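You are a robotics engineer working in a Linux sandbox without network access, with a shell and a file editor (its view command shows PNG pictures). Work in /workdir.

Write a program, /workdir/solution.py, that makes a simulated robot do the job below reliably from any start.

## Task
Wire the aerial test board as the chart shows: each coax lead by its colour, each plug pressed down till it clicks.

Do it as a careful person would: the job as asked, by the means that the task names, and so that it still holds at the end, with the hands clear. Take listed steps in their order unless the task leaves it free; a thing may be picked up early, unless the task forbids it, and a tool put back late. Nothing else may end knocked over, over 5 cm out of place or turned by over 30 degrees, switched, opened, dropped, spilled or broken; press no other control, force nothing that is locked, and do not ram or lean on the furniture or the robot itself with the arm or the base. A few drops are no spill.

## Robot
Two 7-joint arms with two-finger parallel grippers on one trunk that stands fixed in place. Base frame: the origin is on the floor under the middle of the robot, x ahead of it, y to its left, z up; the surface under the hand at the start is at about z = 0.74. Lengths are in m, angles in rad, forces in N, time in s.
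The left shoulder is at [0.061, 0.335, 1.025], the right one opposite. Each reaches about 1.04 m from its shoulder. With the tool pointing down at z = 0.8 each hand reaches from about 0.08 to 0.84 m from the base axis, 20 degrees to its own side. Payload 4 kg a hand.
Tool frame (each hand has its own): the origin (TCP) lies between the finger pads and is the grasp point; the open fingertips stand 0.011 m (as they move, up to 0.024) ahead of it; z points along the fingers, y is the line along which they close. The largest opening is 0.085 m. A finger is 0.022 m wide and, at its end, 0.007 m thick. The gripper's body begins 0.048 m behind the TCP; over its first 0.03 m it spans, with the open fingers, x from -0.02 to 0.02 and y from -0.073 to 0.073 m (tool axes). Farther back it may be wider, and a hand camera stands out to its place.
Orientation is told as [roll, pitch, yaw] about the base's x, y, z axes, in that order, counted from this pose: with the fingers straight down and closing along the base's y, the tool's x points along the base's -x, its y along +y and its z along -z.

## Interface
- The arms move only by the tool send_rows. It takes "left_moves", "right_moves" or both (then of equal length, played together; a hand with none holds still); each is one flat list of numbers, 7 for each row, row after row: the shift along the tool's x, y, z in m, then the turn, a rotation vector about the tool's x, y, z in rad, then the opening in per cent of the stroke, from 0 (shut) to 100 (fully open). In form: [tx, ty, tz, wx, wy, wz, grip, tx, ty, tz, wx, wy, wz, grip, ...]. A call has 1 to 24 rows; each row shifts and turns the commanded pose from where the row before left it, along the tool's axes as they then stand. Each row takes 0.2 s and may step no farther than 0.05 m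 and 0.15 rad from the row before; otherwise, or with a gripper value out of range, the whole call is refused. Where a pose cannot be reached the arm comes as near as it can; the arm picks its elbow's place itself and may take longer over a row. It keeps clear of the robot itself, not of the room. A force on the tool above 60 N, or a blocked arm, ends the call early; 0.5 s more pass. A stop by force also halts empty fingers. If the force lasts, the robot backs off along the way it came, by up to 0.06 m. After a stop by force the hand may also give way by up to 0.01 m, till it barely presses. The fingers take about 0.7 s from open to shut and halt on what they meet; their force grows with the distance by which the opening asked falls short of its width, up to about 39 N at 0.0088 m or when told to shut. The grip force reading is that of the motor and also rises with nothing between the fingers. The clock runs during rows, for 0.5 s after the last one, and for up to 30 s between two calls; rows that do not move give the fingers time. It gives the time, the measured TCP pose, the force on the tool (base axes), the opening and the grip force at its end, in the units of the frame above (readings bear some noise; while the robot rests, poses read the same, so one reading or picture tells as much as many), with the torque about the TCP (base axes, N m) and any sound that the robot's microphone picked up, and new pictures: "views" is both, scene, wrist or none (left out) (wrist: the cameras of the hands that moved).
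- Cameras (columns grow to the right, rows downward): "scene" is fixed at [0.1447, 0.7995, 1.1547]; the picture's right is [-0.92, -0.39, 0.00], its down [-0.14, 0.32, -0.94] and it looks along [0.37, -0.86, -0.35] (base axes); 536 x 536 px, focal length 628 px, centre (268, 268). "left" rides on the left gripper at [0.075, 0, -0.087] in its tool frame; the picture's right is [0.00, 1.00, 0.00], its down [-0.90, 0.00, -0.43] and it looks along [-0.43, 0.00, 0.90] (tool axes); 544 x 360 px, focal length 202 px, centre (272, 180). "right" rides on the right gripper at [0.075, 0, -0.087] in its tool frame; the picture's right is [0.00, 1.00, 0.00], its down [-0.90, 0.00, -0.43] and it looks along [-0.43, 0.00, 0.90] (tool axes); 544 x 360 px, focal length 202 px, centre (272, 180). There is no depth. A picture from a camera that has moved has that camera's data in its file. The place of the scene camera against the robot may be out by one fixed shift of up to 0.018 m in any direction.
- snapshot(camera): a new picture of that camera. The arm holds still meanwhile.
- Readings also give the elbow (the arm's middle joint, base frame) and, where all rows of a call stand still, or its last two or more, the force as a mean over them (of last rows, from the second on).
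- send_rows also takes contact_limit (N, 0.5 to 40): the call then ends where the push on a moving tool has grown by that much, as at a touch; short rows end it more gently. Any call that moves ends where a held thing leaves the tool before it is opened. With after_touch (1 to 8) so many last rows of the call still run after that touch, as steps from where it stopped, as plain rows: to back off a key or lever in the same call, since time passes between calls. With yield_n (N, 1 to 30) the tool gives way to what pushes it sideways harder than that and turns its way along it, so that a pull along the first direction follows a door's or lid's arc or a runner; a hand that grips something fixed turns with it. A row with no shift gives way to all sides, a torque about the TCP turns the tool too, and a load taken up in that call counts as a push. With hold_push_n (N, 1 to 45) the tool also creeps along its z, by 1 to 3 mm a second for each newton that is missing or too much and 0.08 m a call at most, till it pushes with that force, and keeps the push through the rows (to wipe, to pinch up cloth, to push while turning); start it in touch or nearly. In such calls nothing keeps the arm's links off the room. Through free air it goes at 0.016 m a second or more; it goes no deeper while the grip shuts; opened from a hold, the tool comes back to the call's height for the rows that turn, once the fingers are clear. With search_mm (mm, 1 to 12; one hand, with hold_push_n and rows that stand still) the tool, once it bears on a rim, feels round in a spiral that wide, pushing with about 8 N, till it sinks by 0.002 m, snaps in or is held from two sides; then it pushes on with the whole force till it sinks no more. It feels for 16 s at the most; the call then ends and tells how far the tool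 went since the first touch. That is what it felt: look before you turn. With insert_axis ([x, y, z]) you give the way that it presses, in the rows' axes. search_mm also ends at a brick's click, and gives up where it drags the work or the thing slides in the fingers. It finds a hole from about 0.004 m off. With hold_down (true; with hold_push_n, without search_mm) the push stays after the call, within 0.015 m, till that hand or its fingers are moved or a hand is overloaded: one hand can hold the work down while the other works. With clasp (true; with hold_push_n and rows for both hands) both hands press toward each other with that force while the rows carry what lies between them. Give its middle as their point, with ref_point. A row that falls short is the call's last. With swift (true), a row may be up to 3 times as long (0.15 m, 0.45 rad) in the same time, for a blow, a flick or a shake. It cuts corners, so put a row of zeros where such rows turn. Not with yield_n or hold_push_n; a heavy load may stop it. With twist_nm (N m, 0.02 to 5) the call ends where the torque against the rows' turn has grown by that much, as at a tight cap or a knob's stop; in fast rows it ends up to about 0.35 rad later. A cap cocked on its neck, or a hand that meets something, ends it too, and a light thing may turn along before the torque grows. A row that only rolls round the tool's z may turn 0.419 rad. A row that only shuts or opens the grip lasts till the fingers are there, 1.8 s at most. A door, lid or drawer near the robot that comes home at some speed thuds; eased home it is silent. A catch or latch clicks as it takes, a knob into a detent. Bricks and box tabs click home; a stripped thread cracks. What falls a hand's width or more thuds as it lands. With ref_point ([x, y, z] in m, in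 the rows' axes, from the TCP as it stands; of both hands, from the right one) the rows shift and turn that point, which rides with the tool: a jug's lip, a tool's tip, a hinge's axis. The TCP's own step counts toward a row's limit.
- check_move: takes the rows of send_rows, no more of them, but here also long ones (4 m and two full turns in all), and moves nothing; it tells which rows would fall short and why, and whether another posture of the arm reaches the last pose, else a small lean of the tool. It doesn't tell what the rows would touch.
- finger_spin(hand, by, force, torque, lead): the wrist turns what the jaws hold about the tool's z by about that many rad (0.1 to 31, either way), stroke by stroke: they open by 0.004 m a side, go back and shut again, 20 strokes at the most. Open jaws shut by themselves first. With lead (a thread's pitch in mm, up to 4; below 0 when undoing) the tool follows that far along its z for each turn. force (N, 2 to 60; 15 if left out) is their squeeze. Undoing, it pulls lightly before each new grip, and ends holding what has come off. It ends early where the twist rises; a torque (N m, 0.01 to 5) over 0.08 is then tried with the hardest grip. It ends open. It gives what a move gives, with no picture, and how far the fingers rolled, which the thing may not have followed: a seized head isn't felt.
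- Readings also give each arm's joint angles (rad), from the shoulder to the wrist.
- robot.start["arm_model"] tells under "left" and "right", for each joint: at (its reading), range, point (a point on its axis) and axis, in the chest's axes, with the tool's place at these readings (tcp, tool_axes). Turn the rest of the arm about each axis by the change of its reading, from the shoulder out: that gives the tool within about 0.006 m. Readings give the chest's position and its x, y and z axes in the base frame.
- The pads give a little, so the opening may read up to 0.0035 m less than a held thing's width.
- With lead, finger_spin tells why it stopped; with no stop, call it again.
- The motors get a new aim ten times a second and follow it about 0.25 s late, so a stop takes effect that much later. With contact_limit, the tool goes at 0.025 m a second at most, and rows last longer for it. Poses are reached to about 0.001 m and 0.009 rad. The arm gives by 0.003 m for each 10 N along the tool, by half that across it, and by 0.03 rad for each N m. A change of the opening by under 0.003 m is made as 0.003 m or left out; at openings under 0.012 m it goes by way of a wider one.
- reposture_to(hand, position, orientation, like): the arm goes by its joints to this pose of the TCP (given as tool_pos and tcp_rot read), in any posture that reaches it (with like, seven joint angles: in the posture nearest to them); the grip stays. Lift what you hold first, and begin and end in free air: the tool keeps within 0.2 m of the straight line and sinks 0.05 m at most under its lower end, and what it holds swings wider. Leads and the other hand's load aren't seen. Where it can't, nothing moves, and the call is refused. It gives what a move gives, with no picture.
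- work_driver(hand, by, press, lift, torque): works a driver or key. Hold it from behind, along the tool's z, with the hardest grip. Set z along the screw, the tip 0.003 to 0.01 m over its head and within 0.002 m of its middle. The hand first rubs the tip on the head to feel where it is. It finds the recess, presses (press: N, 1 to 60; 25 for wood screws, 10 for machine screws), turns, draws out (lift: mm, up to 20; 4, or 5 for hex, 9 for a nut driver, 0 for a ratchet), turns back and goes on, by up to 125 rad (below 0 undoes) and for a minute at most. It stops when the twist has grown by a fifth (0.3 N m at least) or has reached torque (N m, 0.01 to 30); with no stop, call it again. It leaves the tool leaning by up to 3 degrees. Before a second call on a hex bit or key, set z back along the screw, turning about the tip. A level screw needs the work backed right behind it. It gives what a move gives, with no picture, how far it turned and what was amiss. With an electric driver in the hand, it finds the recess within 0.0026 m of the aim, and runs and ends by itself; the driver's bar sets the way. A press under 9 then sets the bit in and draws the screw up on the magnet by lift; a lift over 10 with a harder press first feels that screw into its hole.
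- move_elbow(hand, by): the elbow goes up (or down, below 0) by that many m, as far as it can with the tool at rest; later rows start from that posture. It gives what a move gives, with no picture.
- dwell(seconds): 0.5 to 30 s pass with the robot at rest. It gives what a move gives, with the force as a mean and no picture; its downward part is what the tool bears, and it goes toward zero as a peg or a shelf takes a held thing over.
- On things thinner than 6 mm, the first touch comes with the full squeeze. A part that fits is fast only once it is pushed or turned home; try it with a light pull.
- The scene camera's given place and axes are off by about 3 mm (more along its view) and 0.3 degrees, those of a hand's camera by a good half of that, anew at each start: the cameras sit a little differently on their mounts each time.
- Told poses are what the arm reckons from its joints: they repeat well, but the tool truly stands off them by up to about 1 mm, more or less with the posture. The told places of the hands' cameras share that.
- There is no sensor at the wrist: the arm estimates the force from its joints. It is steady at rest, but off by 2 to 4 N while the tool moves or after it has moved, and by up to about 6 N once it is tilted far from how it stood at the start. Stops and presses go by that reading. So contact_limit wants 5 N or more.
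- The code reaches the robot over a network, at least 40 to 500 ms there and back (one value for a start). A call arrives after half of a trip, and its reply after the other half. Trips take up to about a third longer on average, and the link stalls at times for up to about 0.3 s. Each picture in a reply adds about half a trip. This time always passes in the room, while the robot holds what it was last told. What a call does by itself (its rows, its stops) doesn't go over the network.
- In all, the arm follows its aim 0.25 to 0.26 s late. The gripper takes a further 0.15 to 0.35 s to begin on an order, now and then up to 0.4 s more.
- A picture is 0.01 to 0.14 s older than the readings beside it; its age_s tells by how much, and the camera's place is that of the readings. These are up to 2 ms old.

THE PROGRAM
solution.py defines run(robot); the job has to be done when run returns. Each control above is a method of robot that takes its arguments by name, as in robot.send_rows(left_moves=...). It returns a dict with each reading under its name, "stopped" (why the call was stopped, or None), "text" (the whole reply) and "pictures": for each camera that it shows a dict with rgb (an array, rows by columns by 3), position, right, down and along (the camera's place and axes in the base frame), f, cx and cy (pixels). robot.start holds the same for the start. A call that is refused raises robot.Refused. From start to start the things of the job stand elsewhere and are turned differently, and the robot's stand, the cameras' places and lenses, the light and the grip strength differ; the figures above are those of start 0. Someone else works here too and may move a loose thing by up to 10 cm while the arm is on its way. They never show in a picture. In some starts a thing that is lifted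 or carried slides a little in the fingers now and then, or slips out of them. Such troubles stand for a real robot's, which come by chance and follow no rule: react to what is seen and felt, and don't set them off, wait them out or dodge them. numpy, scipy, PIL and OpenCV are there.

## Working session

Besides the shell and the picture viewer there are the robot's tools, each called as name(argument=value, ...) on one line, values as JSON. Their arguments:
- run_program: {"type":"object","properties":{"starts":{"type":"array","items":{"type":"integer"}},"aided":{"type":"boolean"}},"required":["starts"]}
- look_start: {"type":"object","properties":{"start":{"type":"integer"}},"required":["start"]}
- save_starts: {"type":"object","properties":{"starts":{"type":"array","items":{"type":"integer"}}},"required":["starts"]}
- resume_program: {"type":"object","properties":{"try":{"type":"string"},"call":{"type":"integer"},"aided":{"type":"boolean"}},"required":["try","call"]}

Start 0 reads:
time_s: 0.0
left_tool_pos: [0.4383, 0.1389, 1.0887]
left_tcp_rot: [0.0, 0.0, 0.0]
left_ft_force: [0.0, 0.0, 0.0]
left_wrist_torque: [0.0, 0.0, 0.0]
left_finger_gap: 0.0852
left_grasp_force: 0.2
left_joint angles: [0.106, 0.309, -0.508, 1.393, 0.15, 1.477, 2.534]
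left_elbow: [0.185, 0.323, 1.427]
right_tool_pos: [0.5098, -0.1911, 1.0438]
right_tcp_rot: [0.002, -0.002, -0.002]
right_ft_force: [0.0, 0.0, 0.0]
right_wrist_torque: [0.0, 0.0, 0.0]
right_finger_gap: 0.0852
right_grasp_force: 0.1
right_joint angles: [-0.223, 0.534, -0.888, 1.347, 0.41, 1.447, 2.496]
right_elbow: [0.263, -0.3839, 1.389]
chest position: [-0.0001, 0.0001, 1.0247]
chest axes: [[1.0, 0.0, 0.0], [0.0, 1.0, 0.0], [0.0, 0.0, 1.0]]
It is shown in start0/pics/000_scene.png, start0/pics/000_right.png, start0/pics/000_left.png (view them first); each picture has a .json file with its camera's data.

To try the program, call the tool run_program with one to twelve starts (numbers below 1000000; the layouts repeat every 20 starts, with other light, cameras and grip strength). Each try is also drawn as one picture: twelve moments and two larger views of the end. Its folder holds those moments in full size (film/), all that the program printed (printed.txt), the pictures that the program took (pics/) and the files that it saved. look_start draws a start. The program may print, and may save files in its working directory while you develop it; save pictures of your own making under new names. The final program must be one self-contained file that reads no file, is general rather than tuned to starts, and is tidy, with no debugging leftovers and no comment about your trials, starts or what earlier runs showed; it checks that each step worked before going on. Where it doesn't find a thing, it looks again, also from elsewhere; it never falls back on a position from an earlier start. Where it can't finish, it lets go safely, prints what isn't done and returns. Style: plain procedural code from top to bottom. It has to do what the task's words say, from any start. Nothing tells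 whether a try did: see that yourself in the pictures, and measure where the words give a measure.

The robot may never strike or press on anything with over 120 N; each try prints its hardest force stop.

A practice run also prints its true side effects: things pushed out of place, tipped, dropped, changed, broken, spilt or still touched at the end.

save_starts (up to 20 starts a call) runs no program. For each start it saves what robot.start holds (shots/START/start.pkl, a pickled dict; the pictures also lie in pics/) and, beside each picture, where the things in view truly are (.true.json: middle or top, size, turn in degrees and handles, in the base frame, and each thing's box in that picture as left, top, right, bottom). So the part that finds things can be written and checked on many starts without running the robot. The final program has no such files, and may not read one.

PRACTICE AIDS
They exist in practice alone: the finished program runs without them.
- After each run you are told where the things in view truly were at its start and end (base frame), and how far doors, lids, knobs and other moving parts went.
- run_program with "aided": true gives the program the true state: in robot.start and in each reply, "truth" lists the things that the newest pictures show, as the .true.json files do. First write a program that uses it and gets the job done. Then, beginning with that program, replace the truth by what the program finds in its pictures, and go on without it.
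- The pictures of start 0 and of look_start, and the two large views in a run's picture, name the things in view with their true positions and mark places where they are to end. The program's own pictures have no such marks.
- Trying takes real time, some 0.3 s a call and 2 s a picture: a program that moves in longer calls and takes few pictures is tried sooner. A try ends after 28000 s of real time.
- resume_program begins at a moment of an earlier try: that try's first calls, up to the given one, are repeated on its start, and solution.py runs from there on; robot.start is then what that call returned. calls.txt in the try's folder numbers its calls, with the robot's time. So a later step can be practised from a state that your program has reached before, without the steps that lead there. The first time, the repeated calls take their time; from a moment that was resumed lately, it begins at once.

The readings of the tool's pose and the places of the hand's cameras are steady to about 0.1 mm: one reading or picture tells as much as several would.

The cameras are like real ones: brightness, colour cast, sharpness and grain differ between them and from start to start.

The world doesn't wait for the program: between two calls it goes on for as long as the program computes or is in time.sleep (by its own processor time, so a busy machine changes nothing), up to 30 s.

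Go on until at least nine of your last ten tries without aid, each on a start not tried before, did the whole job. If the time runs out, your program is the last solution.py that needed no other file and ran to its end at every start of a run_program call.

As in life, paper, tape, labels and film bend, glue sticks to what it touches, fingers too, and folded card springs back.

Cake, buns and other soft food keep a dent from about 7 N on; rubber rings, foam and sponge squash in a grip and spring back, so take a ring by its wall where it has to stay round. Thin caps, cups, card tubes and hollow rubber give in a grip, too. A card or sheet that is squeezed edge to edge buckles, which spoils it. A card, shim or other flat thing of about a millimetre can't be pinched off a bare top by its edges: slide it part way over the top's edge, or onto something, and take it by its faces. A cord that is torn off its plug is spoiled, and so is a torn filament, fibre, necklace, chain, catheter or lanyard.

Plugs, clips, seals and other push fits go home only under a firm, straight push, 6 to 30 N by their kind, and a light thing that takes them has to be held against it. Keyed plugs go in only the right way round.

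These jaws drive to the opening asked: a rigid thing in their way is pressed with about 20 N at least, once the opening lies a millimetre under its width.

```bash
cd /workdir; ls -laR . | head -50; cat start0/pics/*.json; nproc; python3 -c "import cv2, scipy, numpy; print(cv2.__version__, scipy.__version__, numpy.__version__)"
```

```text
.:
total 16
drwxr-xr-x  4 agent agent 4096 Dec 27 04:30 .
drwxr-xr-x 22 root  root  4096 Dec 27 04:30 ..
drwxr-xr-x  2 agent agent 4096 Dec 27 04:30 pics
drwxr-xr-x  3 agent agent 4096 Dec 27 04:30 start0

./pics:
total 8
drwxr-xr-x 2 agent agent 4096 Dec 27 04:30 .
drwxr-xr-x 4 agent agent 4096 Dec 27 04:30 ..

./start0:
total 12
drwxr-xr-x 3 agent agent 4096 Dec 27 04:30 .
drwxr-xr-x 4 agent agent 4096 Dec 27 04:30 ..
drwxr-xr-x 2 agent agent 4096 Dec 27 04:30 pics

./start0/pics:
total 1096
drwxr-xr-x 2 agent agent   4096 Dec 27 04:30 .
drwxr-xr-x 3 agent agent   4096 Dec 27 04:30 ..
-rw-r--r-- 1 agent agent    193 Jan  1  1970 000_left.json
-rw-r--r-- 1 agent agent 305478 Jan  1  1970 000_left.png
-rw-r--r-- 1 agent agent    195 Jan  1  1970 000_right.json
-rw-r--r-- 1 agent agent 326770 Jan  1  1970 000_right.png
-rw-r--r-- 1 agent agent    198 Jan  1  1970 000_scene.json
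-rw-r--r-- 1 agent agent 462951 Jan  1  1970 000_scene.png
{"position": [0.3635, 0.1388, 1.1757], "right": [-0.0013, 1.0, 0.0003], "down": [0.9019, 0.0011, 0.432], "along": [0.432, 0.0008, -0.9019], "f": 202.2, "cx": 272.0, "cy": 180.0, "age_s": 0.041}{"position": [0.4341, -0.1911, 1.1317], "right": [0.0004, 1.0, 0.0013], "down": [0.9015, -0.0009, 0.4328], "along": [0.4328, 0.001, -0.9015], "f": 202.2, "cx": 272.0, "cy": 180.0, "age_s": 0.033}{"position": [0.1447, 0.7995, 1.1547], "right": [-0.9202, -0.3913, 0.0], "down": [-0.1377, 0.3238, -0.936], "along": [0.3663, -0.8614, -0.3519], "f": 628.3, "cx": 268.0, "cy": 268.0, "age_s": 0.072}2
4.12.0 1.16.1 2.3.5
```

View /workdir/start0/pics/000_scene.png

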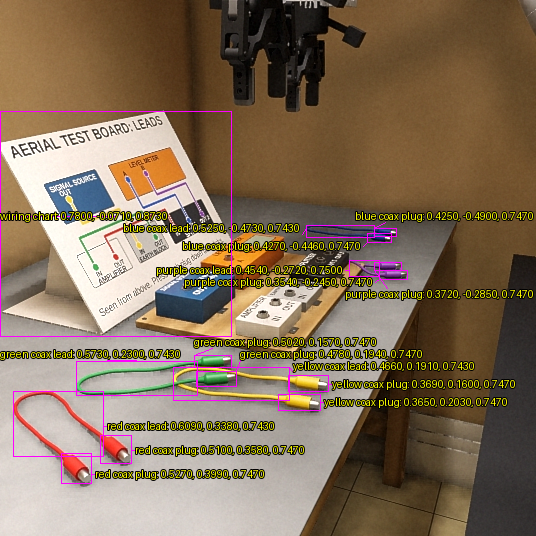

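View /workdir/start0/pics/000_right.png

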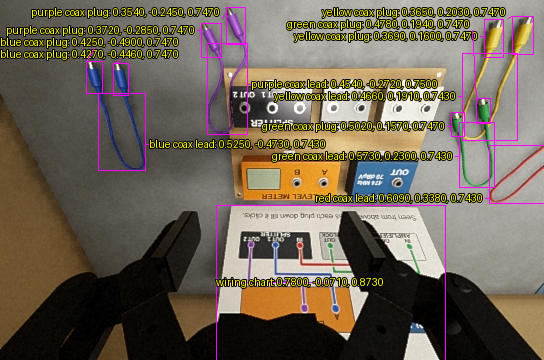

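View /workdir/start0/pics/000_left.png

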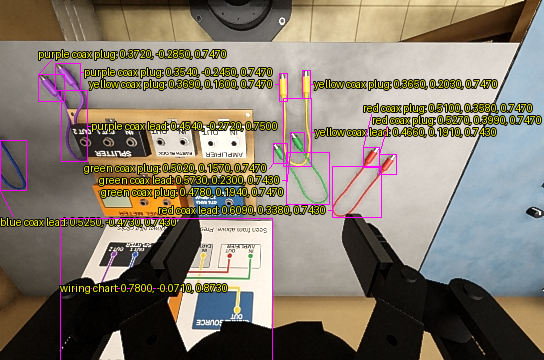

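save_starts(starts=[0,1,2,3,4,5,6,7,8,9,10,11,12,13,14,15,16,17,18,19])

```text
shots/0: start.pkl, pics/000_scene.true.json, pics/000_right.true.json, pics/000_left.true.json
shots/1: start.pkl, pics/000_scene.true.json, pics/000_right.true.json, pics/000_left.true.json
shots/2: start.pkl, pics/000_scene.true.json, pics/000_right.true.json, pics/000_left.true.json
shots/3: start.pkl, pics/000_scene.true.json, pics/000_right.true.json, pics/000_left.true.json
shots/4: start.pkl, pics/000_scene.true.json, pics/000_right.true.json, pics/000_left.true.json
shots/5: start.pkl, pics/000_scene.true.json, pics/000_right.true.json, pics/000_left.true.json
shots/6: start.pkl, pics/000_scene.true.json, pics/000_right.true.json, pics/000_left.true.json
shots/7: start.pkl, pics/000_scene.true.json, pics/000_right.true.json, pics/000_left.true.json
shots/8: start.pkl, pics/000_scene.true.json, pics/000_right.true.json, pics/000_left.true.json
shots/9: start.pkl, pics/000_scene.true.json, pics/000_right.true.json, pics/000_left.true.json
shots/10: start.pkl, pics/000_scene.true.json, pics/000_right.true.json, pics/000_left.true.json
shots/11: start.pkl, pics/000_scene.true.json, pics/000_right.true.json, pics/000_left.true.json
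shots/12: start.pkl, pics/000_scene.true.json, pics/000_right.true.json, pics/000_left.true.json
shots/13: start.pkl, pics/000_scene.true.json, pics/000_right.true.json, pics/000_left.true.json
shots/14: start.pkl, pics/000_scene.true.json, pics/000_right.true.json, pics/000_left.true.json
shots/15: start.pkl, pics/000_scene.true.json, pics/000_right.true.json, pics/000_left.true.json
shots/16: start.pkl, pics/000_scene.true.json, pics/000_right.true.json, pics/000_left.true.json
shots/17: start.pkl, pics/000_scene.true.json, pics/000_right.true.json, pics/000_left.true.json
shots/18: start.pkl, pics/000_scene.true.json, pics/000_right.true.json, pics/000_left.true.json
shots/19: start.pkl, pics/000_scene.true.json, pics/000_right.true.json, pics/000_left.true.json
```

```bash
cd /workdir; ls -R shots/0; cat shots/0/pics/000_left.true.json; echo; python3 -c "
import pickle
s=pickle.load(open('shots/0/start.pkl','rb'))
for k,v in s.items():
    if k=='pictures':
        for c,p in v.items(): print(c,{a:(b if a!='rgb' else b.shape) for a,b in p.items()})
    else: print(k,v)
"
```

```text
shots/0:
pics
start.pkl

shots/0/pics:
000_left.json
000_left.png
000_left.true.json
000_right.json
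000_right.png
000_right.true.json
000_scene.json
000_scene.png
000_scene.true.json
{"time_s": 0.0, "things": [{"name": "yellow coax lead", "centre": [0.466, 0.191, 0.743], "corners": [[0.388, 0.206, 0.747], [0.392, 0.162, 0.747], [0.525, 0.181, 0.742], [0.526, 0.212, 0.742]], "top_z": 0.748, "box": [283, 98, 311, 166]}, {"name": "yellow coax plug", "centre": [0.365, 0.203, 0.747], "size": [0.015, 0.015, 0.048], "yaw": -84.0, "tilt": 90, "foot_top_z": [0.74, 0.755], "box": [302, 70, 310, 98]}, {"name": "yellow coax plug", "centre": [0.369, 0.16, 0.747], "size": [0.015, 0.015, 0.048], "yaw": -84.0, "tilt": 90, "foot_top_z": [0.74, 0.755], "box": [279, 73, 287, 101]}, {"name": "green coax lead", "centre": [0.573, 0.23, 0.743], "corners": [[0.497, 0.207, 0.747], [0.521, 0.17, 0.747], [0.632, 0.247, 0.742], [0.617, 0.276, 0.742]], "top_z": 0.748, "box": [286, 152, 329, 204]}, {"name": "green coax plug", "centre": [0.478, 0.194, 0.747], "size": [0.015, 0.015, 0.048], "yaw": -57.0, "tilt": 90, "foot_top_z": [0.74, 0.755], "box": [290, 132, 304, 152]}, {"name": "green coax plug", "centre": [0.502, 0.157, 0.747], "size": [0.015, 0.015, 0.048], "yaw": -57.0, "tilt": 90, "foot_top_z": [0.74, 0.755], "box": [273, 143, 287, 163]}, {"name": "red coax lead", "centre": [0.609, 0.338, 0.743], "corners": [[0.531, 0.349, 0.747], [0.657, 0.296, 0.742], [0.671, 0.327, 0.742], [0.548, 0.39, 0.747]], "top_z": 0.748, "box": [332, 166, 381, 217]}, {"name": "red coax plug", "centre": [0.527, 0.399, 0.747], "size": [0.015, 0.015, 0.048], "yaw": -114.0, "tilt": 90, "foot_top_z": [0.74, 0.755], "box": [379, 154, 396, 174]}, {"name": "red coax plug", "centre": [0.51, 0.358, 0.747], "size": [0.015, 0.015, 0.048], "yaw": -114.0, "tilt": 90, "foot_top_z": [0.74, 0.755], "box": [363, 147, 379, 167]}, {"name":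 "blue coax lead", "centre": [0.525, -0.473, 0.743], "corners": [[0.448, -0.491, 0.747], [0.586, -0.49, 0.742], [0.591, -0.46, 0.742], [0.45, -0.447, 0.747]], "top_z": 0.748, "box": [0, 140, 26, 190]}, {"name": "blue coax plug", "centre": [0.427, -0.446, 0.747], "size": [0.015, 0.015, 0.048], "yaw": -93.0, "tilt": 90, "foot_top_z": [0.74, 0.755]}, {"name": "blue coax plug", "centre": [0.425, -0.49, 0.747], "size": [0.015, 0.015, 0.048], "yaw": -93.0, "tilt": 90, "foot_top_z": [0.74, 0.755]}, {"name": "purple coax lead", "centre": [0.454, -0.272, 0.75], "corners": [[0.393, -0.275, 0.747], [0.504, -0.304, 0.745], [0.514, -0.272, 0.754], [0.375, -0.235, 0.747]], "top_z": 0.757, "box": [61, 90, 87, 161]}, {"name": "purple coax plug", "centre": [0.354, -0.245, 0.747], "size": [0.015, 0.015, 0.048], "yaw": -65.0, "tilt": 90, "foot_top_z": [0.74, 0.755], "box": [55, 63, 80, 90]}, {"name": "purple coax plug", "centre": [0.372, -0.285, 0.747], "size": [0.015, 0.015, 0.048], "yaw": -65.0, "tilt": 90, "foot_top_z": [0.74, 0.755], "box": [38, 74, 64, 101]}, {"name": "wiring chart", "centre": [0.78, -0.071, 0.873], "size": [0.42, 0.193, 0.265], "yaw": -91.0, "tilt": 0, "foot_top_z": [0.74, 1.005], "box": [60, 218, 272, 360]}]}
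stopped None
text time_s: 0.0
left_tool_pos: [0.4383, 0.1389, 1.0887]
left_tcp_rot: [0.0, 0.0, 0.0]
left_ft_force: [0.0, 0.0, 0.0]
left_wrist_torque: [0.0, 0.0, 0.0]
left_finger_gap: 0.0852
left_grasp_force: 0.2
left_joint angles: [0.106, 0.309, -0.508, 1.393, 0.15, 1.477, 2.534]
left_elbow: [0.185, 0.323, 1.427]
right_tool_pos: [0.5098, -0.1911, 1.0438]
right_tcp_rot: [0.002, -0.002, -0.002]
right_ft_force: [0.0, 0.0, 0.0]
right_wrist_torque: [0.0, 0.0, 0.0]
right_finger_gap: 0.0852
right_grasp_force: 0.1
right_joint angles: [-0.223, 0.534, -0.888, 1.347, 0.41, 1.447, 2.496]
right_elbow: [0.263, -0.3839, 1.389]
chest position: [-0.0001, 0.0001, 1.0247]
chest axes: [[1.0, 0.0, 0.0], [0.0, 1.0, 0.0], [0.0, 0.0, 1.0]]
time_s 0.0
left_tool_pos [0.4383, 0.1389, 1.0887]
left_tcp_rot [0.0, 0.0, 0.0]
left_ft_force [0.0, 0.0, 0.0]
left_wrist_torque [0.0, 0.0, 0.0]
left_finger_gap 0.0852
left_grasp_force 0.2
left_joint angles [0.106, 0.309, -0.508, 1.393, 0.15, 1.477, 2.534]
left_elbow [0.185, 0.323, 1.427]
right_tool_pos [0.5098, -0.1911, 1.0438]
right_tcp_rot [0.002, -0.002, -0.002]
right_ft_force [0.0, 0.0, 0.0]
right_wrist_torque [0.0, 0.0, 0.0]
right_finger_gap 0.0852
right_grasp_force 0.1
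right_joint angles [-0.223, 0.534, -0.888, 1.347, 0.41, 1.447, 2.496]
right_elbow [0.263, -0.3839, 1.389]
chest position [-0.0001, 0.0001, 1.0247]
chest axes [[1.0, 0.0, 0.0], [0.0, 1.0, 0.0], [0.0, 0.0, 1.0]]
scene {'position': array([0.1447, 0.7995, 1.1547]), 'right': array([-0.9202, -0.3913,  0.    ]), 'down': array([-0.1377,  0.3238, -0.936 ]), 'along': array([ 0.3663, -0.8614, -0.3519]), 'f': 628.3, 'cx': 268.0, 'cy': 268.0, 'age_s': 0.072, 'rgb': (536, 536, 3)}
right {'position': array([ 0.4341, -0.1911,  1.1317]), 'right': array([4.0e-04, 1.0e+00, 1.3e-03]), 'down': array([ 9.015e-01, -9.000e-04,  4.328e-01]), 'along': array([ 0.4328,  0.001 , -0.9015]), 'f': 202.2, 'cx': 272.0, 'cy': 180.0, 'age_s': 0.033, 'rgb': (360, 544, 3)}
left {'position': array([0.3635, 0.1388, 1.1757]), 'right': array([-1.3e-03,  1.0e+00,  3.0e-04]), 'down': array([0.9019, 0.0011, 0.432 ]), 'along': array([ 4.320e-01,  8.000e-04, -9.019e-01]), 'f': 202.2, 'cx': 272.0, 'cy': 180.0, 'age_s': 0.041, 'rgb': (360, 544, 3)}
arm_model {'left': {'at': [0.10577, 0.30927, -0.50824, 1.3933, 0.14923, 1.47707, 2.53369], 'range': [[-3.05433, 3.05433], [-2.19911, 2.19911], [-3.05433, 3.05433], [0.03491, 2.53073], [-3.05433, 3.05433], [-2.04204, 2.04204], [-3.05433, 3.05433]], 'point': [[0.06, 0.33, -0.1284], [0.0606, 0.3353, 0.0], [0.1249, 0.3349, 0.2004], [0.185, 0.3229, 0.4017], [0.3519, 0.1992, 0.3832], [0.4384, 0.1389, 0.3733], [0.4383, 0.1387, 0.2059]], 'axis': [[0.0, 0.0, -1.0], [0.1056, 0.9944, 0.0], [0.3026, -0.0321, 0.9526], [0.5532, 0.8198, -0.1481], [0.8174, -0.5685, -0.0935], [0.571, 0.821, -0.0001], [0.0001, -0.0001, -1.0]], 'slides': [False, False, False, False, False, False, False], 'tcp': [0.4383, 0.1387, 0.0638], 'tool_axes': [[-1.0, -0.0001, -0.0001], [-0.0001, 1.0, -0.0001], [0.0001,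 -0.0001, -1.0]]}, 'right': {'at': [-0.2227, 0.53477, -0.88802, 1.34687, 0.40963, 1.44635, 2.49565], 'range': [[-3.05433, 3.05433], [-2.19911, 2.19911], [-3.05433, 3.05433], [0.03491, 2.53073], [-3.05433, 3.05433], [-2.04204, 2.04204], [-3.05433, 3.05433]], 'point': [[0.06, -0.33, -0.1284], [0.0588, -0.3352, 0.0], [0.162, -0.3651, 0.181], [0.2633, -0.3839, 0.3646], [0.4254, -0.2549, 0.3416], [0.5094, -0.1916, 0.3286], [0.5095, -0.1913, 0.1611]], 'axis': [[0.0, 0.0, 1.0], [0.2208, 0.9753, 0.0], [-0.497, 0.1125, -0.8604], [-0.5118, 0.7628, 0.3953], [-0.7936, -0.596, 0.1224], [-0.6005, 0.7997, 0.0], [-0.0013, -0.001, 1.0]], 'slides': [False, False, False, False, False, False, False], 'tcp': [0.5097, -0.1911, 0.0191], 'tool_axes': [[-1.0, 0.0019, -0.0013], [0.0019, 1.0, 0.001], [0.0013, 0.001, -1.0]]}}
```

```bash
cd /workdir; mkdir -p v; python3 -c "
import pickle,cv2,numpy as np
for g in range(0,20,6):
    ims=[]
    for i in range(g,min(g+6,20)):
        s=pickle.load(open(f'shots/{i}/start.pkl','rb'))
        im=s['pictures']['scene']['rgb'][...,::-1].copy()
        im=cv2.resize(im,(536,536))
        cv2.putText(im,str(i),(5,25),0,1,(0,255,255),2)
        ims.append(im)
    while len(ims)<6: ims.append(ims[0]*0)
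    cv2.imwrite(f'v/scene{g}.png',np.vstack([np.hstack(ims[:3]),np.hstack(ims[3:])]))
"
```

```text
(no output)
```

View /workdir/v/scene0.png

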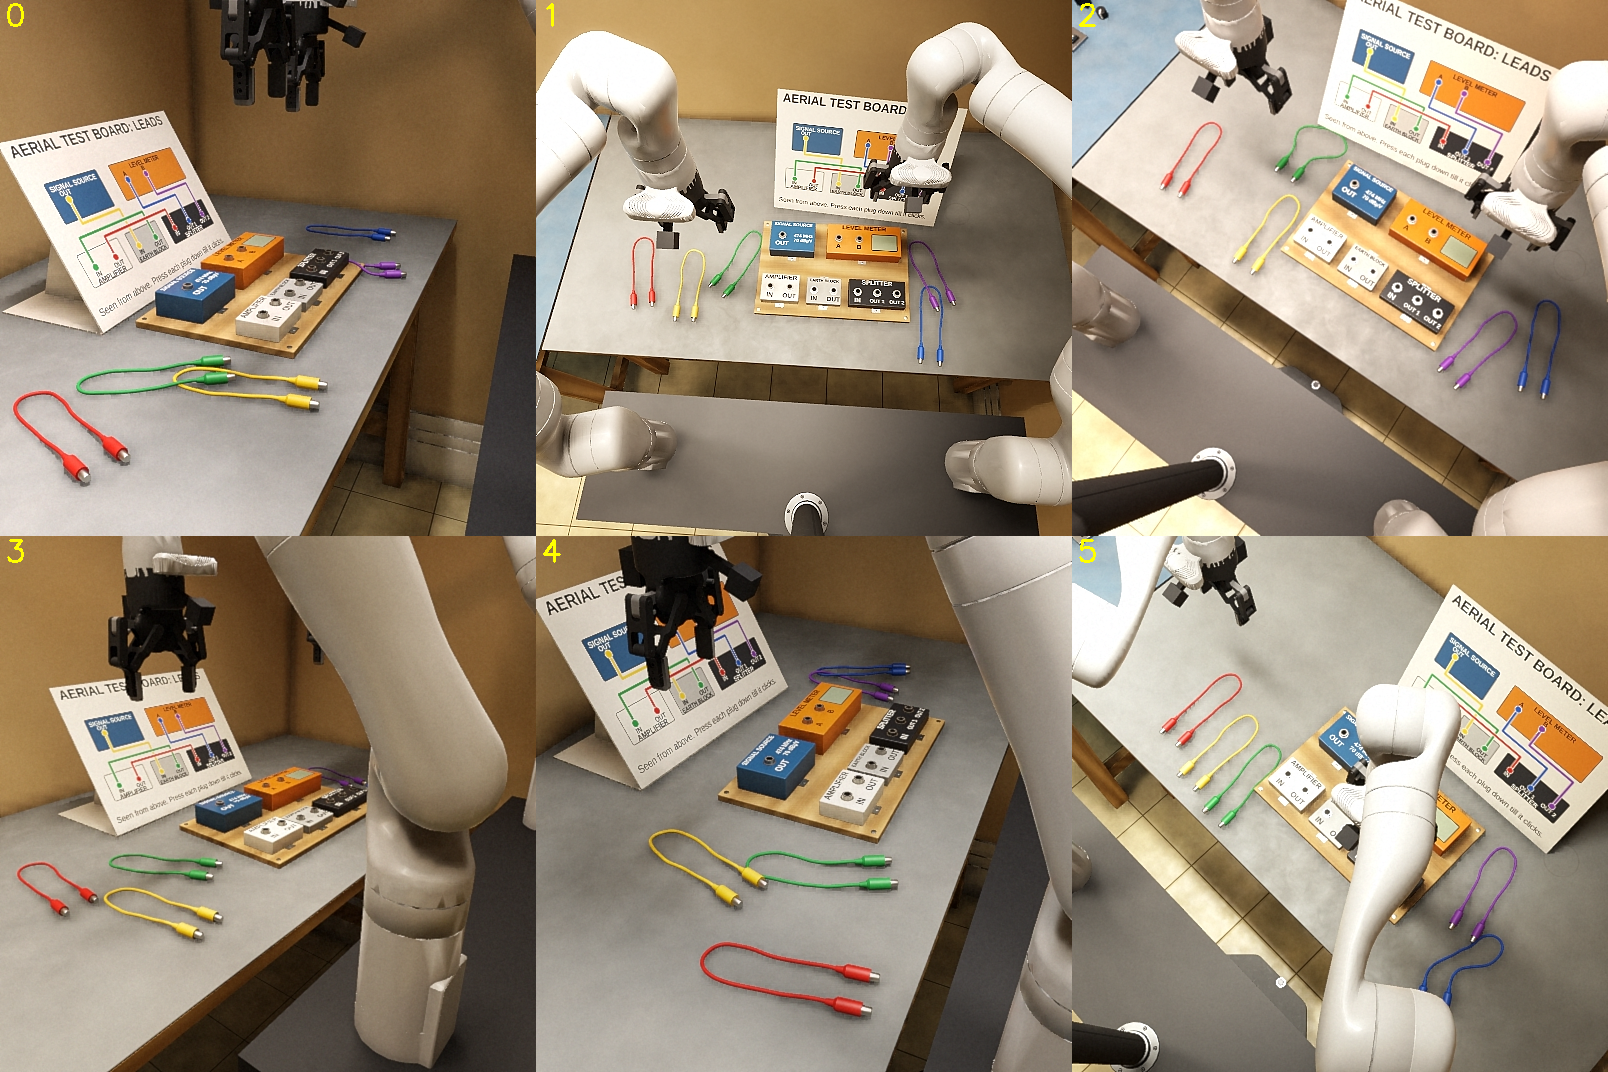

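View /workdir/v/scene6.png

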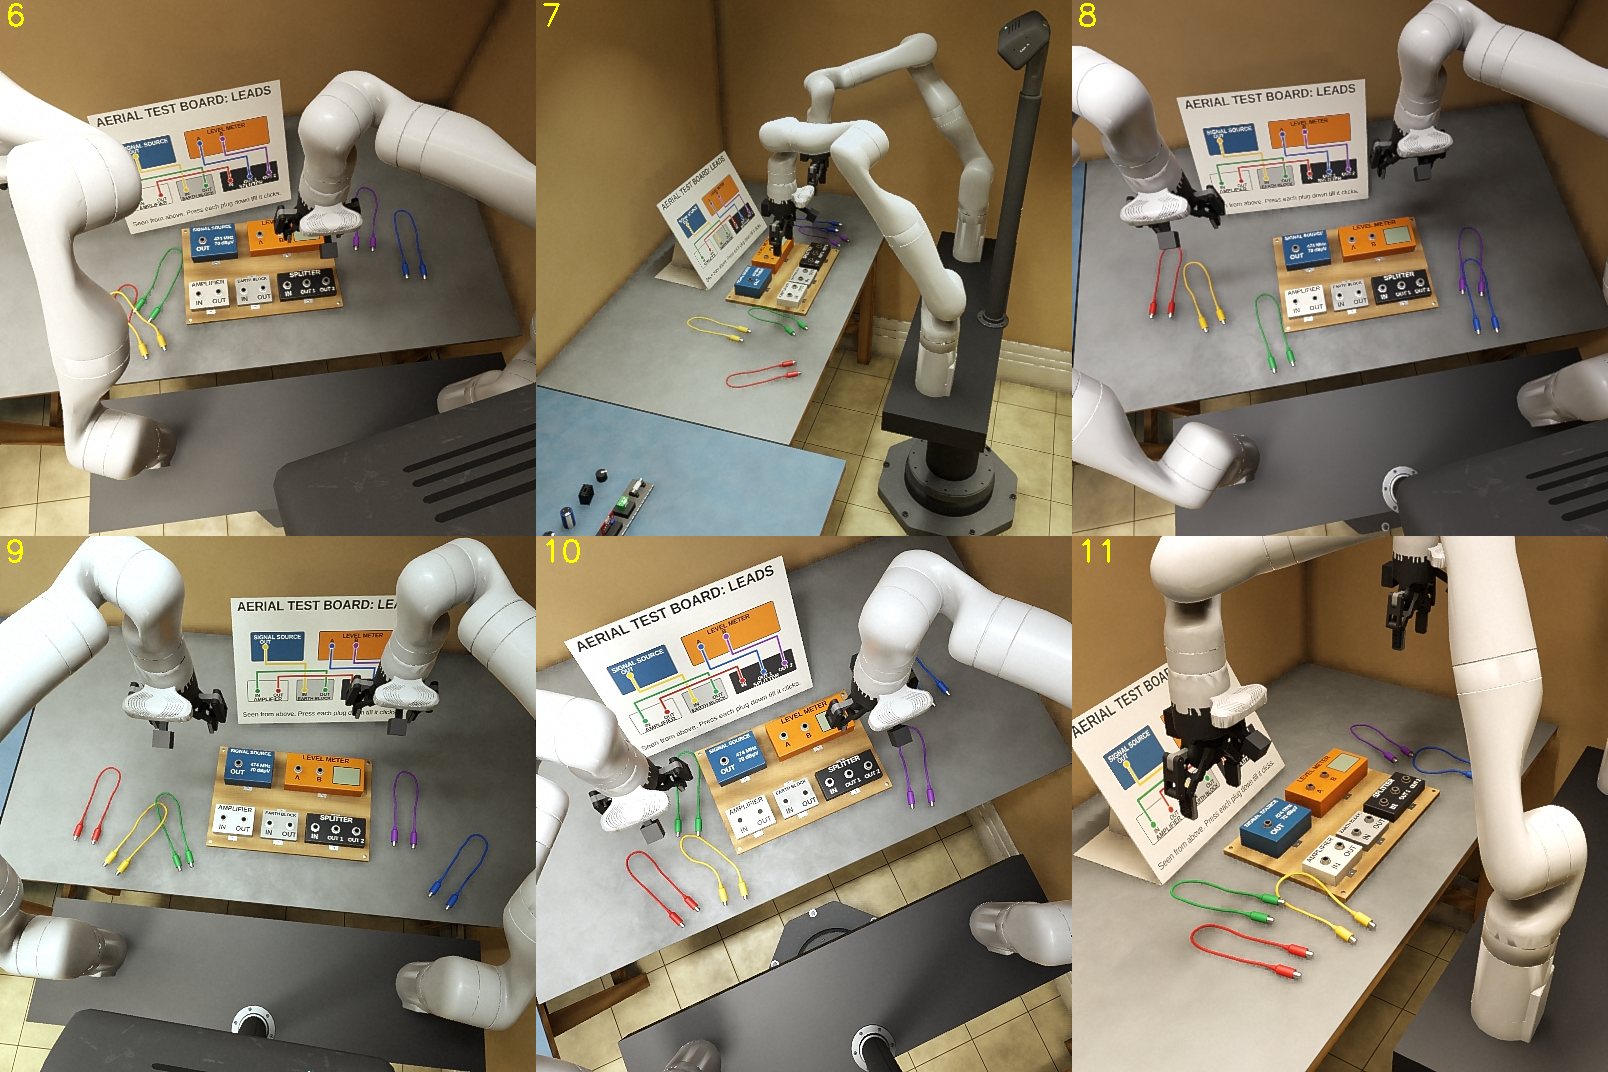

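View /workdir/v/scene12.png

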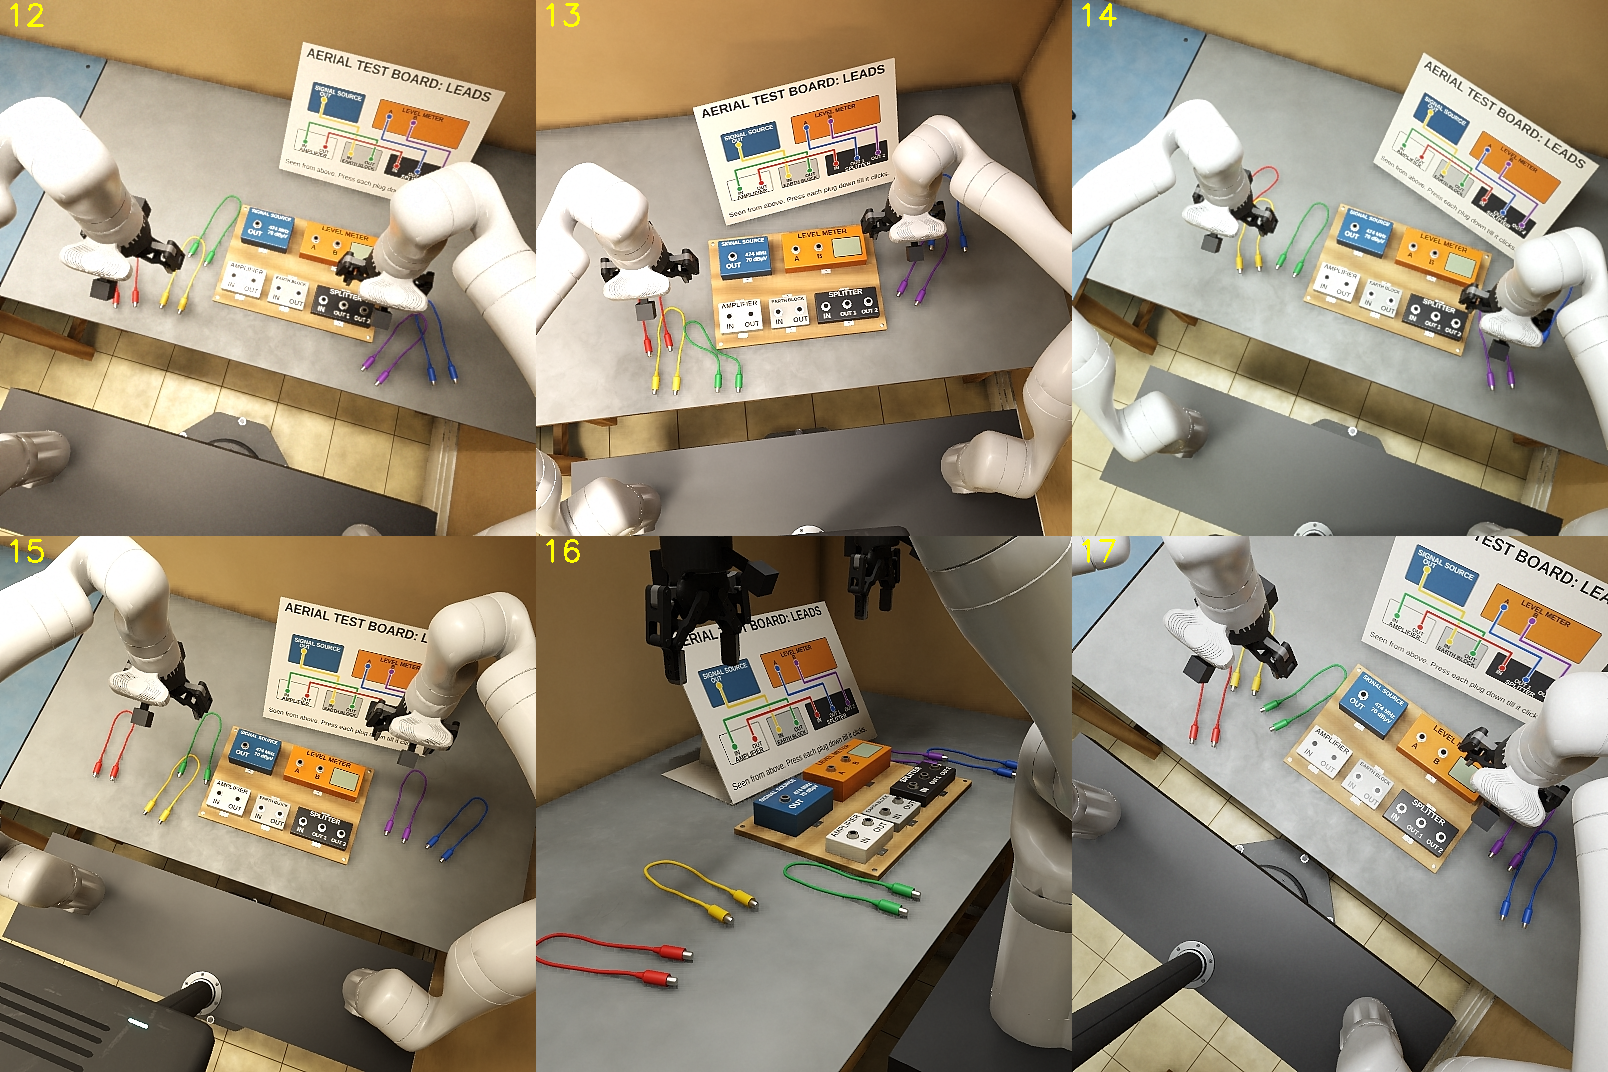

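```bash
cd /workdir; python3 -c "
import json,pickle,numpy as np
for i in range(20):
    th={}
    for c in ['scene','left','right']:
        for t in json.load(open(f'shots/{i}/pics/000_{c}.true.json'))['things']:
            th[(t['name'],tuple(t.get('centre',t.get('top',[]))))]=t
    s=pickle.load(open(f'shots/{i}/start.pkl','rb'))
    print(i,'L',s['left_tool_pos'],s['left_tcp_rot'],'R',s['right_tool_pos'],s['right_tcp_rot'],s['chest position'],[ (p['f'],p['rgb'].shape) for p in s['pictures'].values()])
    out=[]
    for k,t in sorted(th.items()):
        if 'lead' in k[0]: continue
        out.append(k[0].split()[0][:3]+str(list(k[1]))+' y%d'%t.get('yaw',0)+('' if t.get('tilt')==90 else ' t%s'%t.get('tilt')))
    print('   ',' '.join(out).replace(', ',',').replace('0.','.'))
"
```

```text
0 L [0.4383, 0.1389, 1.0887] [0.0, 0.0, 0.0] R [0.5098, -0.1911, 1.0438] [0.002, -0.002, -0.002] [-0.0001, 0.0001, 1.0247] [(628.3, (536, 536, 3)), (202.2, (360, 544, 3)), (202.2, (360, 544, 3))]
    blu[.425,-.49,.747] y-93 blu[.427,-.446,.747] y-93 gre[.478,.194,.747] y-57 gre[.502,.157,.747] y-57 pur[.354,-.245,.747] y-65 pur[.372,-.285,.747] y-65 red[.51,.358,.747] y-114 red[.527,.399,.747] y-114 wir[.78,-.071,.873] y-91 t0 yel[.365,.203,.747] y-84 yel[.369,.16,.747] y-84
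1 L [0.4045, 0.2187, 1.0996] [0.0, 0.0, 0.0] R [0.5244, -0.1418, 1.0323] [0.002, 0.0, 0.002] [0.0001, -0.0, 1.025] [(433.2, (536, 536, 3)), (202.2, (360, 544, 3)), (202.2, (360, 544, 3))]
    blu[.286,-.286,.747] y-95 blu[.289,-.243,.747] y-95 gre[.415,.217,.747] y-124 gre[.44,.253,.747] y-124 pur[.415,-.28,.747] y-68 pur[.432,-.32,.747] y-70 red[.377,.444,.747] y-77 red[.386,.401,.747] y-77 wir[.736,-.088,.873] y-94 t0 yel[.354,.335,.747] y-89 yel[.355,.292,.747] y-89
2 L [0.4808, 0.2533, 1.0523] [0.0, 0.0, 0.002] R [0.5078, -0.1926, 1.047] [0.002, 0.002, 0.002] [0.0001, 0.0001, 1.0249] [(533.5, (536, 536, 3)), (202.2, (360, 544, 3)), (202.2, (360, 544, 3))]
    blu[.409,-.385,.747] y-74 blu[.421,-.428,.747] y-74 gre[.523,.22,.747] y-91 gre[.523,.264,.747] y-91 pur[.344,-.293,.747] y-104 pur[.355,-.251,.747] y-104 red[.351,.444,.747] y-80 red[.359,.4,.747] y-80 wir[.765,.059,.873] y-84 t0 yel[.308,.212,.747] y-88 yel[.309,.168,.747] y-88
3 L [0.4696, 0.2743, 1.0387] [0.0, -0.002, 0.002] R [0.5041, -0.2032, 1.0461] [0.0, 0.0, 0.0] [-0.0003, -0.0001, 1.0248] [(494.3, (536, 536, 3)), (202.2, (360, 544, 3)), (202.2, (360, 544, 3))]
    blu[.313,-.241,.747] y-106 gre[.44,.256,.747] y-65 gre[.459,.216,.747] y-65 pur[.479,-.316,.747] y-109 pur[.493,-.274,.747] y-109 red[.523,.4,.747] y-94 red[.525,.444,.747] y-94 wir[.784,.045,.873] y-86 t0 yel[.343,.365,.747] y-81 yel[.351,.322,.747] y-81
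4 L [0.522, 0.1502, 1.002] [0.0, 0.002, 0.0] R [0.4299, -0.3338, 1.0721] [-0.002, -0.004, -0.002] [-0.0001, 0.0, 1.0248] [(638.1, (536, 536, 3)), (202.2, (360, 544, 3)), (202.2, (360, 544, 3))]
    blu[.451,-.494,.747] y-61 blu[.458,-.52,.747] y-68 gre[.282,.131,.747] y-62 gre[.302,.092,.747] y-62 pur[.445,-.371,.747] y-99 pur[.448,-.413,.747] y-101 red[.251,.317,.747] y-82 red[.257,.273,.747] y-82 wir[.748,-.142,.873] y-96 t0 yel[.43,.185,.747] y-108 yel[.443,.226,.747] y-108
5 L [0.5565, 0.3872, 1.0109] [-0.002, 0.0, 0.0] R [0.4511, -0.088, 1.076] [0.0, 0.002, 0.0] [0.0, 0.0002, 1.025] [(734.6, (536, 536, 3)), (202.2, (360, 544, 3)), (202.2, (360, 544, 3))]
    blu[.356,-.287,.747] y-60 blu[.377,-.325,.747] y-60 gre[.335,.235,.747] y-87 gre[.337,.191,.747] y-87 pur[.498,-.241,.747] y-77 pur[.508,-.284,.747] y-77 red[.386,.419,.747] y-86 red[.389,.375,.747] y-86 wir[.803,-.07,.873] y-90 t0 yel[.35,.324,.747] y-87 yel[.352,.28,.747] y-87
6 L [0.5246, 0.4529, 1.0179] [0.0, 0.0, 0.0] R [0.3743, -0.0301, 1.0234] [-0.002, 0.0, 0.0] [-0.0002, -0.0001, 1.0248] [(440.5, (536, 536, 3)), (202.2, (360, 544, 3)), (202.2, (360, 544, 3))]
    blu[.38,-.332,.747] y-94 blu[.386,-.289,.747] y-93 gre[.346,.322,.747] y-127 gre[.373,.357,.747] y-127 pur[.468,-.225,.747] y-104 pur[.475,-.184,.747] y-104 wir[.685,.183,.873] y-82 t0 yel[.263,.35,.747] y-70 yel[.278,.309,.747] y-70
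7 L [0.5044, 0.2027, 1.007] [0.0, 0.0, 0.002] R [0.5183, -0.1617, 1.0021] [0.003, 0.0, 0.002] [-0.0001, 0.0002, 1.0248] [(736.3, (536, 536, 3)), (202.2, (360, 544, 3)), (202.2, (360, 544, 3))]
    blu[.523,-.391,.747] y-91 blu[.524,-.347,.747] y-91 gre[.453,.2,.747] y-125 gre[.479,.236,.747] y-125 pur[.465,-.3,.747] y-123 pur[.489,-.264,.747] y-123 red[.413,.407,.747] y-55 red[.438,.371,.747] y-55 wir[.857,-.101,.873] y-95 t0 yel[.604,.27,.747] y-98 yel[.61,.313,.747] y-98
8 L [0.4418, 0.3165, 1.0655] [-0.002, 0.0, 0.0] R [0.5338, -0.1025, 1.0054] [0.0, 0.0, 0.0] [-0.0, -0.0002, 1.0249] [(435.7, (536, 536, 3)), (202.2, (360, 544, 3)), (202.2, (360, 544, 3))]
    blu[.25,-.291,.747] y-95 blu[.254,-.247,.747] y-95 gre[.246,.237,.747] y-80 gre[.253,.194,.747] y-80 pur[.342,-.285,.748] y-106 t88 pur[.355,-.241,.747] y-104 red[.416,.459,.747] y-98 red[.423,.503,.747] y-98 wir[.743,.142,.873] y-92 t0 yel[.366,.386,.747] y-74 yel[.378,.344,.747] y-74
9 L [0.4319, 0.1584, 1.0965] [-0.002, 0.0, 0.002] R [0.5125, -0.1807, 1.0452] [0.0, 0.0, 0.0] [0.0001, 0.0, 1.0247] [(472.4, (536, 536, 3)), (202.2, (360, 544, 3)), (202.2, (360, 544, 3))]
    blu[.241,-.404,.747] y-124 blu[.266,-.367,.747] y-124 gre[.269,.209,.747] y-61 gre[.28,.183,.747] y-66 pur[.374,-.32,.747] y-92 pur[.376,-.276,.747] y-92 red[.311,.403,.747] y-97 red[.317,.447,.747] y-97 wir[.748,-.083,.873] y-83 t0 yel[.245,.327,.747] y-119 yel[.262,.359,.747] y-118
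10 L [0.5178, 0.1657, 1.015] [0.0, 0.0, 0.0] R [0.501, -0.211, 1.0228] [0.0, 0.0, 0.0] [0.0001, -0.0001, 1.0249] [(489.8, (536, 536, 3)), (202.2, (360, 544, 3)), (202.2, (360, 544, 3))]
    blu[.563,-.436,.747] y-76 blu[.574,-.478,.747] y-76 gre[.505,.152,.747] y-112 gre[.521,.193,.747] y-112 pur[.357,-.337,.747] y-108 pur[.371,-.295,.747] y-108 red[.34,.268,.747] y-67 red[.357,.227,.747] y-67 wir[.792,.004,.873] y-90 t0 yel[.34,.116,.747] y-98 yel[.345,.16,.747] y-98
11 L [0.485, 0.3985, 0.9966] [0.002, -0.003, -0.002] R [0.4449, -0.1168, 1.0557] [0.0, -0.002, 0.0] [-0.0001, -0.0, 1.0248] [(736.3, (536, 536, 3)), (202.2, (360, 544, 3)), (202.2, (360, 544, 3))]
    blu[.327,-.254,.747] y-90 blu[.327,-.21,.747] y-90 gre[.456,.353,.747] y-79 gre[.465,.31,.747] y-79 pur[.488,-.227,.747] y-117 pur[.507,-.188,.747] y-117 red[.357,.426,.747] y-81 red[.364,.382,.747] y-81 wir[.757,.171,.873] y-85 t0 yel[.314,.274,.747] y-102 yel[.323,.317,.747] y-102
12 L [0.4282, 0.1669, 1.067] [0.0, -0.002, 0.0] R [0.5014, -0.2098, 1.0116] [0.0, -0.002, 0.002] [0.0, 0.0001, 1.0249] [(454.0, (536, 536, 3)), (202.2, (360, 544, 3)), (202.2, (360, 544, 3))]
    blu[.428,-.408,.748] y-68 t87 blu[.444,-.452,.747] y-65 gre[.558,.137,.747] y-101 gre[.569,.18,.747] y-102 pur[.394,-.307,.747] y-119 pur[.417,-.272,.747] y-119 red[.408,.314,.747] y-71 red[.422,.272,.747] y-71 yel[.434,.162,.747] y-91 yel[.435,.206,.747] y-91
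13 L [0.4149, 0.1977, 1.1005] [-0.002, -0.002, 0.0] R [0.4916, -0.2318, 0.9967] [0.0, 0.0, 0.0] [0.0, 0.0001, 1.0247] [(649.6, (536, 536, 3)), (202.2, (360, 544, 3)), (202.2, (360, 544, 3))]
    blu[.541,-.423,.747] y-91 blu[.553,-.352,.747] y-104 gre[.287,.108,.747] y-97 gre[.292,.152,.747] y-97 pur[.426,-.304,.747] y-125 pur[.451,-.268,.747] y-125 red[.385,.296,.747] y-82 red[.391,.252,.748] y-81 t88 wir[.773,-.084,.873] y-81 t0 yel[.297,.24,.747] y-98 yel[.304,.283,.747] y-98
14 L [0.4416, 0.3172, 1.0546] [0.0, -0.002, 0.0] R [0.4287, -0.1665, 1.0663] [0.0, 0.002, 0.0] [0.0003, 0.0, 1.0248] [(629.4, (536, 536, 3)), (202.2, (360, 544, 3)), (202.2, (360, 544, 3))]
    blu[.516,-.331,.747] y-103 blu[.526,-.288,.747] y-103 gre[.478,.237,.747] y-96 gre[.482,.28,.747] y-96 pur[.384,-.245,.747] y-65 pur[.402,-.285,.747] y-65 red[.529,.425,.747] y-112 red[.546,.466,.747] y-112 yel[.443,.367,.747] y-63 yel[.462,.328,.747] y-63
15 L [0.4194, 0.1886, 1.0702] [0.0, 0.0, 0.0] R [0.4969, -0.2214, 1.0452] [-0.001, -0.002, -0.004] [0.0001, -0.0001, 1.0249] [(463.1, (536, 536, 3)), (202.2, (360, 544, 3)), (202.2, (360, 544, 3))]
    blu[.409,-.436,.747] y-118 blu[.429,-.397,.747] y-118 gre[.411,.23,.747] y-89 gre[.415,.165,.747] y-79 pur[.427,-.334,.747] y-96 pur[.432,-.29,.747] y-96 red[.344,.428,.747] y-84 red[.349,.385,.747] y-84 wir[.719,-.115,.873] y-87 t0 yel[.285,.225,.747] y-102 yel[.295,.268,.747] y-102
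16 L [0.4785, 0.3333, 1.0492] [0.0, -0.002, 0.002] R [0.5194, -0.1609, 1.0325] [0.0, 0.0, 0.0] [0.0002, -0.0, 1.0247] [(656.5, (536, 536, 3)), (202.2, (360, 544, 3)), (202.2, (360, 544, 3))]
    blu[.272,-.289,.747] y-93 blu[.275,-.245,.747] y-93 gre[.266,.251,.747] y-87 gre[.268,.207,.747] y-87 pur[.406,-.204,.747] y-82 pur[.413,-.248,.747] y-82 red[.423,.509,.747] y-71 red[.437,.468,.747] y-71 wir[.685,-.095,.873] y-98 t0 yel[.434,.337,.747] y-98 yel[.44,.381,.747] y-98
17 L [0.4295, 0.1635, 1.0582] [0.0, 0.0, 0.0] R [0.4963, -0.2216, 1.0367] [0.0, -0.002, 0.0] [-0.0001, -0.0002, 1.0247] [(530.0, (536, 536, 3)), (202.2, (360, 544, 3)), (202.2, (360, 544, 3))]
    blu[.387,-.416,.747] y-72 blu[.401,-.457,.747] y-72 gre[.416,.148,.747] y-116 gre[.435,.188,.747] y-116 pur[.474,-.38,.747] y-90 pur[.474,-.336,.747] y-90 red[.299,.278,.747] y-62 red[.32,.239,.747] y-62 wir[.782,-.067,.873] y-81 t0 yel[.434,.278,.747] y-65 yel[.453,.239,.747] y-65
18 L [0.4989, 0.2157, 1.0194] [0.0, 0.0, 0.0] R [0.4643, -0.2823, 1.05] [0.0, -0.002, 0.002] [-0.0001, 0.0002, 1.0249] [(506.9, (536, 536, 3)), (202.2, (360, 544, 3)), (202.2, (360, 544, 3))]
    blu[.43,-.436,.747] y-103 blu[.44,-.393,.747] y-103 gre[.265,.142,.747] y-120 gre[.286,.18,.747] y-120 pur[.31,-.364,.747] y-99 pur[.317,-.321,.747] y-99 red[.346,.323,.747] y-99 red[.353,.366,.747] y-99 wir[.733,.03,.873] y-85 t0 yel[.259,.25,.747] y-119 yel[.28,.289,.747] y-119
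19 L [0.5221, 0.3479, 1.0214] [0.0, -0.002, 0.0] R [0.4386, -0.1379, 1.0786] [0.0, 0.004, 0.002] [-0.0, -0.0002, 1.0247] [(552.1, (536, 536, 3)), (202.2, (360, 544, 3)), (202.2, (360, 544, 3))]
    blu[.493,-.307,.747] y-54 blu[.519,-.342,.747] y-54 gre[.339,.234,.747] y-106 gre[.352,.276,.747] y-106 pur[.369,-.252,.747] y-93 pur[.372,-.208,.747] y-93 red[.316,.424,.747] y-85 red[.32,.38,.747] y-85 wir[.743,-.073,.873] y-89 t0 yel[.482,.359,.747] y-78 yel[.491,.316,.747] y-78
```

```bash
cd /workdir; cat > lib0.py <<'EOF'
import numpy as np, cv2, pickle, time
from scipy.spatial.transform import Rotation as Rot
R0=np.diag([-1.,1,-1])
def rpy2R(r): return Rot.from_euler('xyz',r).as_matrix()@R0
def R2rpy(R): return Rot.from_matrix(R@R0).as_euler('xyz')
S={}
def note(r):
    S['last']=r; return r
def pose(h):
    r=S['last']; return np.array(r[h+'_tool_pos']),rpy2R(r[h+'_tcp_rot'])
def rows_to(p0,Ra,p1,Rb,grip,step=0.04,turn=0.13,n=None):
    w=Rot.from_matrix(Ra.T@Rb).as_rotvec()
    if n is None: n=max(1,int(np.ceil(max(np.linalg.norm(p1-p0)/step,np.linalg.norm(w)/turn))))
    out=[];R=Ra.copy()
    for i in range(n):
        out.append(list(R.T@(p1-p0)/n)+list(w/n)+[grip]); R=R@Rot.from_rotvec(w/n).as_matrix()
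    return out
def go(robot,h,p,R=None,grip=100,step=0.04,turn=0.13,views='none',**kw):
    p0,Ra=pose(h)
    if R is None: R=Ra
    rows=rows_to(p0,Ra,np.array(p,float),R,grip,step,turn)
    for i in range(0,len(rows),24):
        last=i+24>=len(rows)
        r=note(robot.send_rows(**{h+'_moves':[float(x) for row in rows[i:i+24] for x in row]},**({'views':views} if last and views!='none' else {}),**kw))
        if r['stopped']: print('STOP',r['stopped']); break
    q,Rq=pose(h)
    print(h,'t',r['time_s'],'err',np.round((q-p)*1000,1),np.round(Rot.from_matrix(Rq@R.T).as_rotvec(),3),'F',r[h+'_ft_force'],'gap',r[h+'_finger_gap'],'q',r[h+'_joint angles'])
    return r
def snap(robot,c,name):
    r=robot.snapshot(camera=c)
    pickle.dump(dict(pic=r['pictures'][c],last={k:v for k,v in S['last'].items() if k!='pictures'},truth=r.get('truth')),open(name+'.pkl','wb'))
    return r
def D(*a): return rpy2R(np.radians(a))
EOF
cat > solution.py <<'EOF'
exec(open('/workdir/lib0.py').read())
def run(robot):
    note(robot.start)
    print([m for m in dir(robot) if not m.startswith('_')])
    go(robot,'left',[0.45,0.3,1.05],D(0,0,0))
    r=go(robot,'right',[0.48,-0.08,0.90],D(0,20,0))
    print(r['text'])
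    r=snap(robot,'right','a0'); print(r['text']); print(r.keys())
    go(robot,'right',[0.55,-0.08,0.95],D(0,-25,0)); snap(robot,'right','a1')
    go(robot,'right',[0.45,-0.05,0.84],D(0,0,0)); snap(robot,'right','a2')
    go(robot,'right',[0.42,-0.10,0.83],D(0,-40,0),grip=20); snap(robot,'right','a3')
    go(robot,'right',[0.45,-0.10,1.0],D(0,0,0),grip=20)
    go(robot,'left',[0.38,0.18,0.80],D(0,0,0)); snap(robot,'left','a4')
    r=robot.check_move(left_moves=[0,0,-0.2,0,1.5,0,100]); print(r)
EOF
```

```text
(no output)
```

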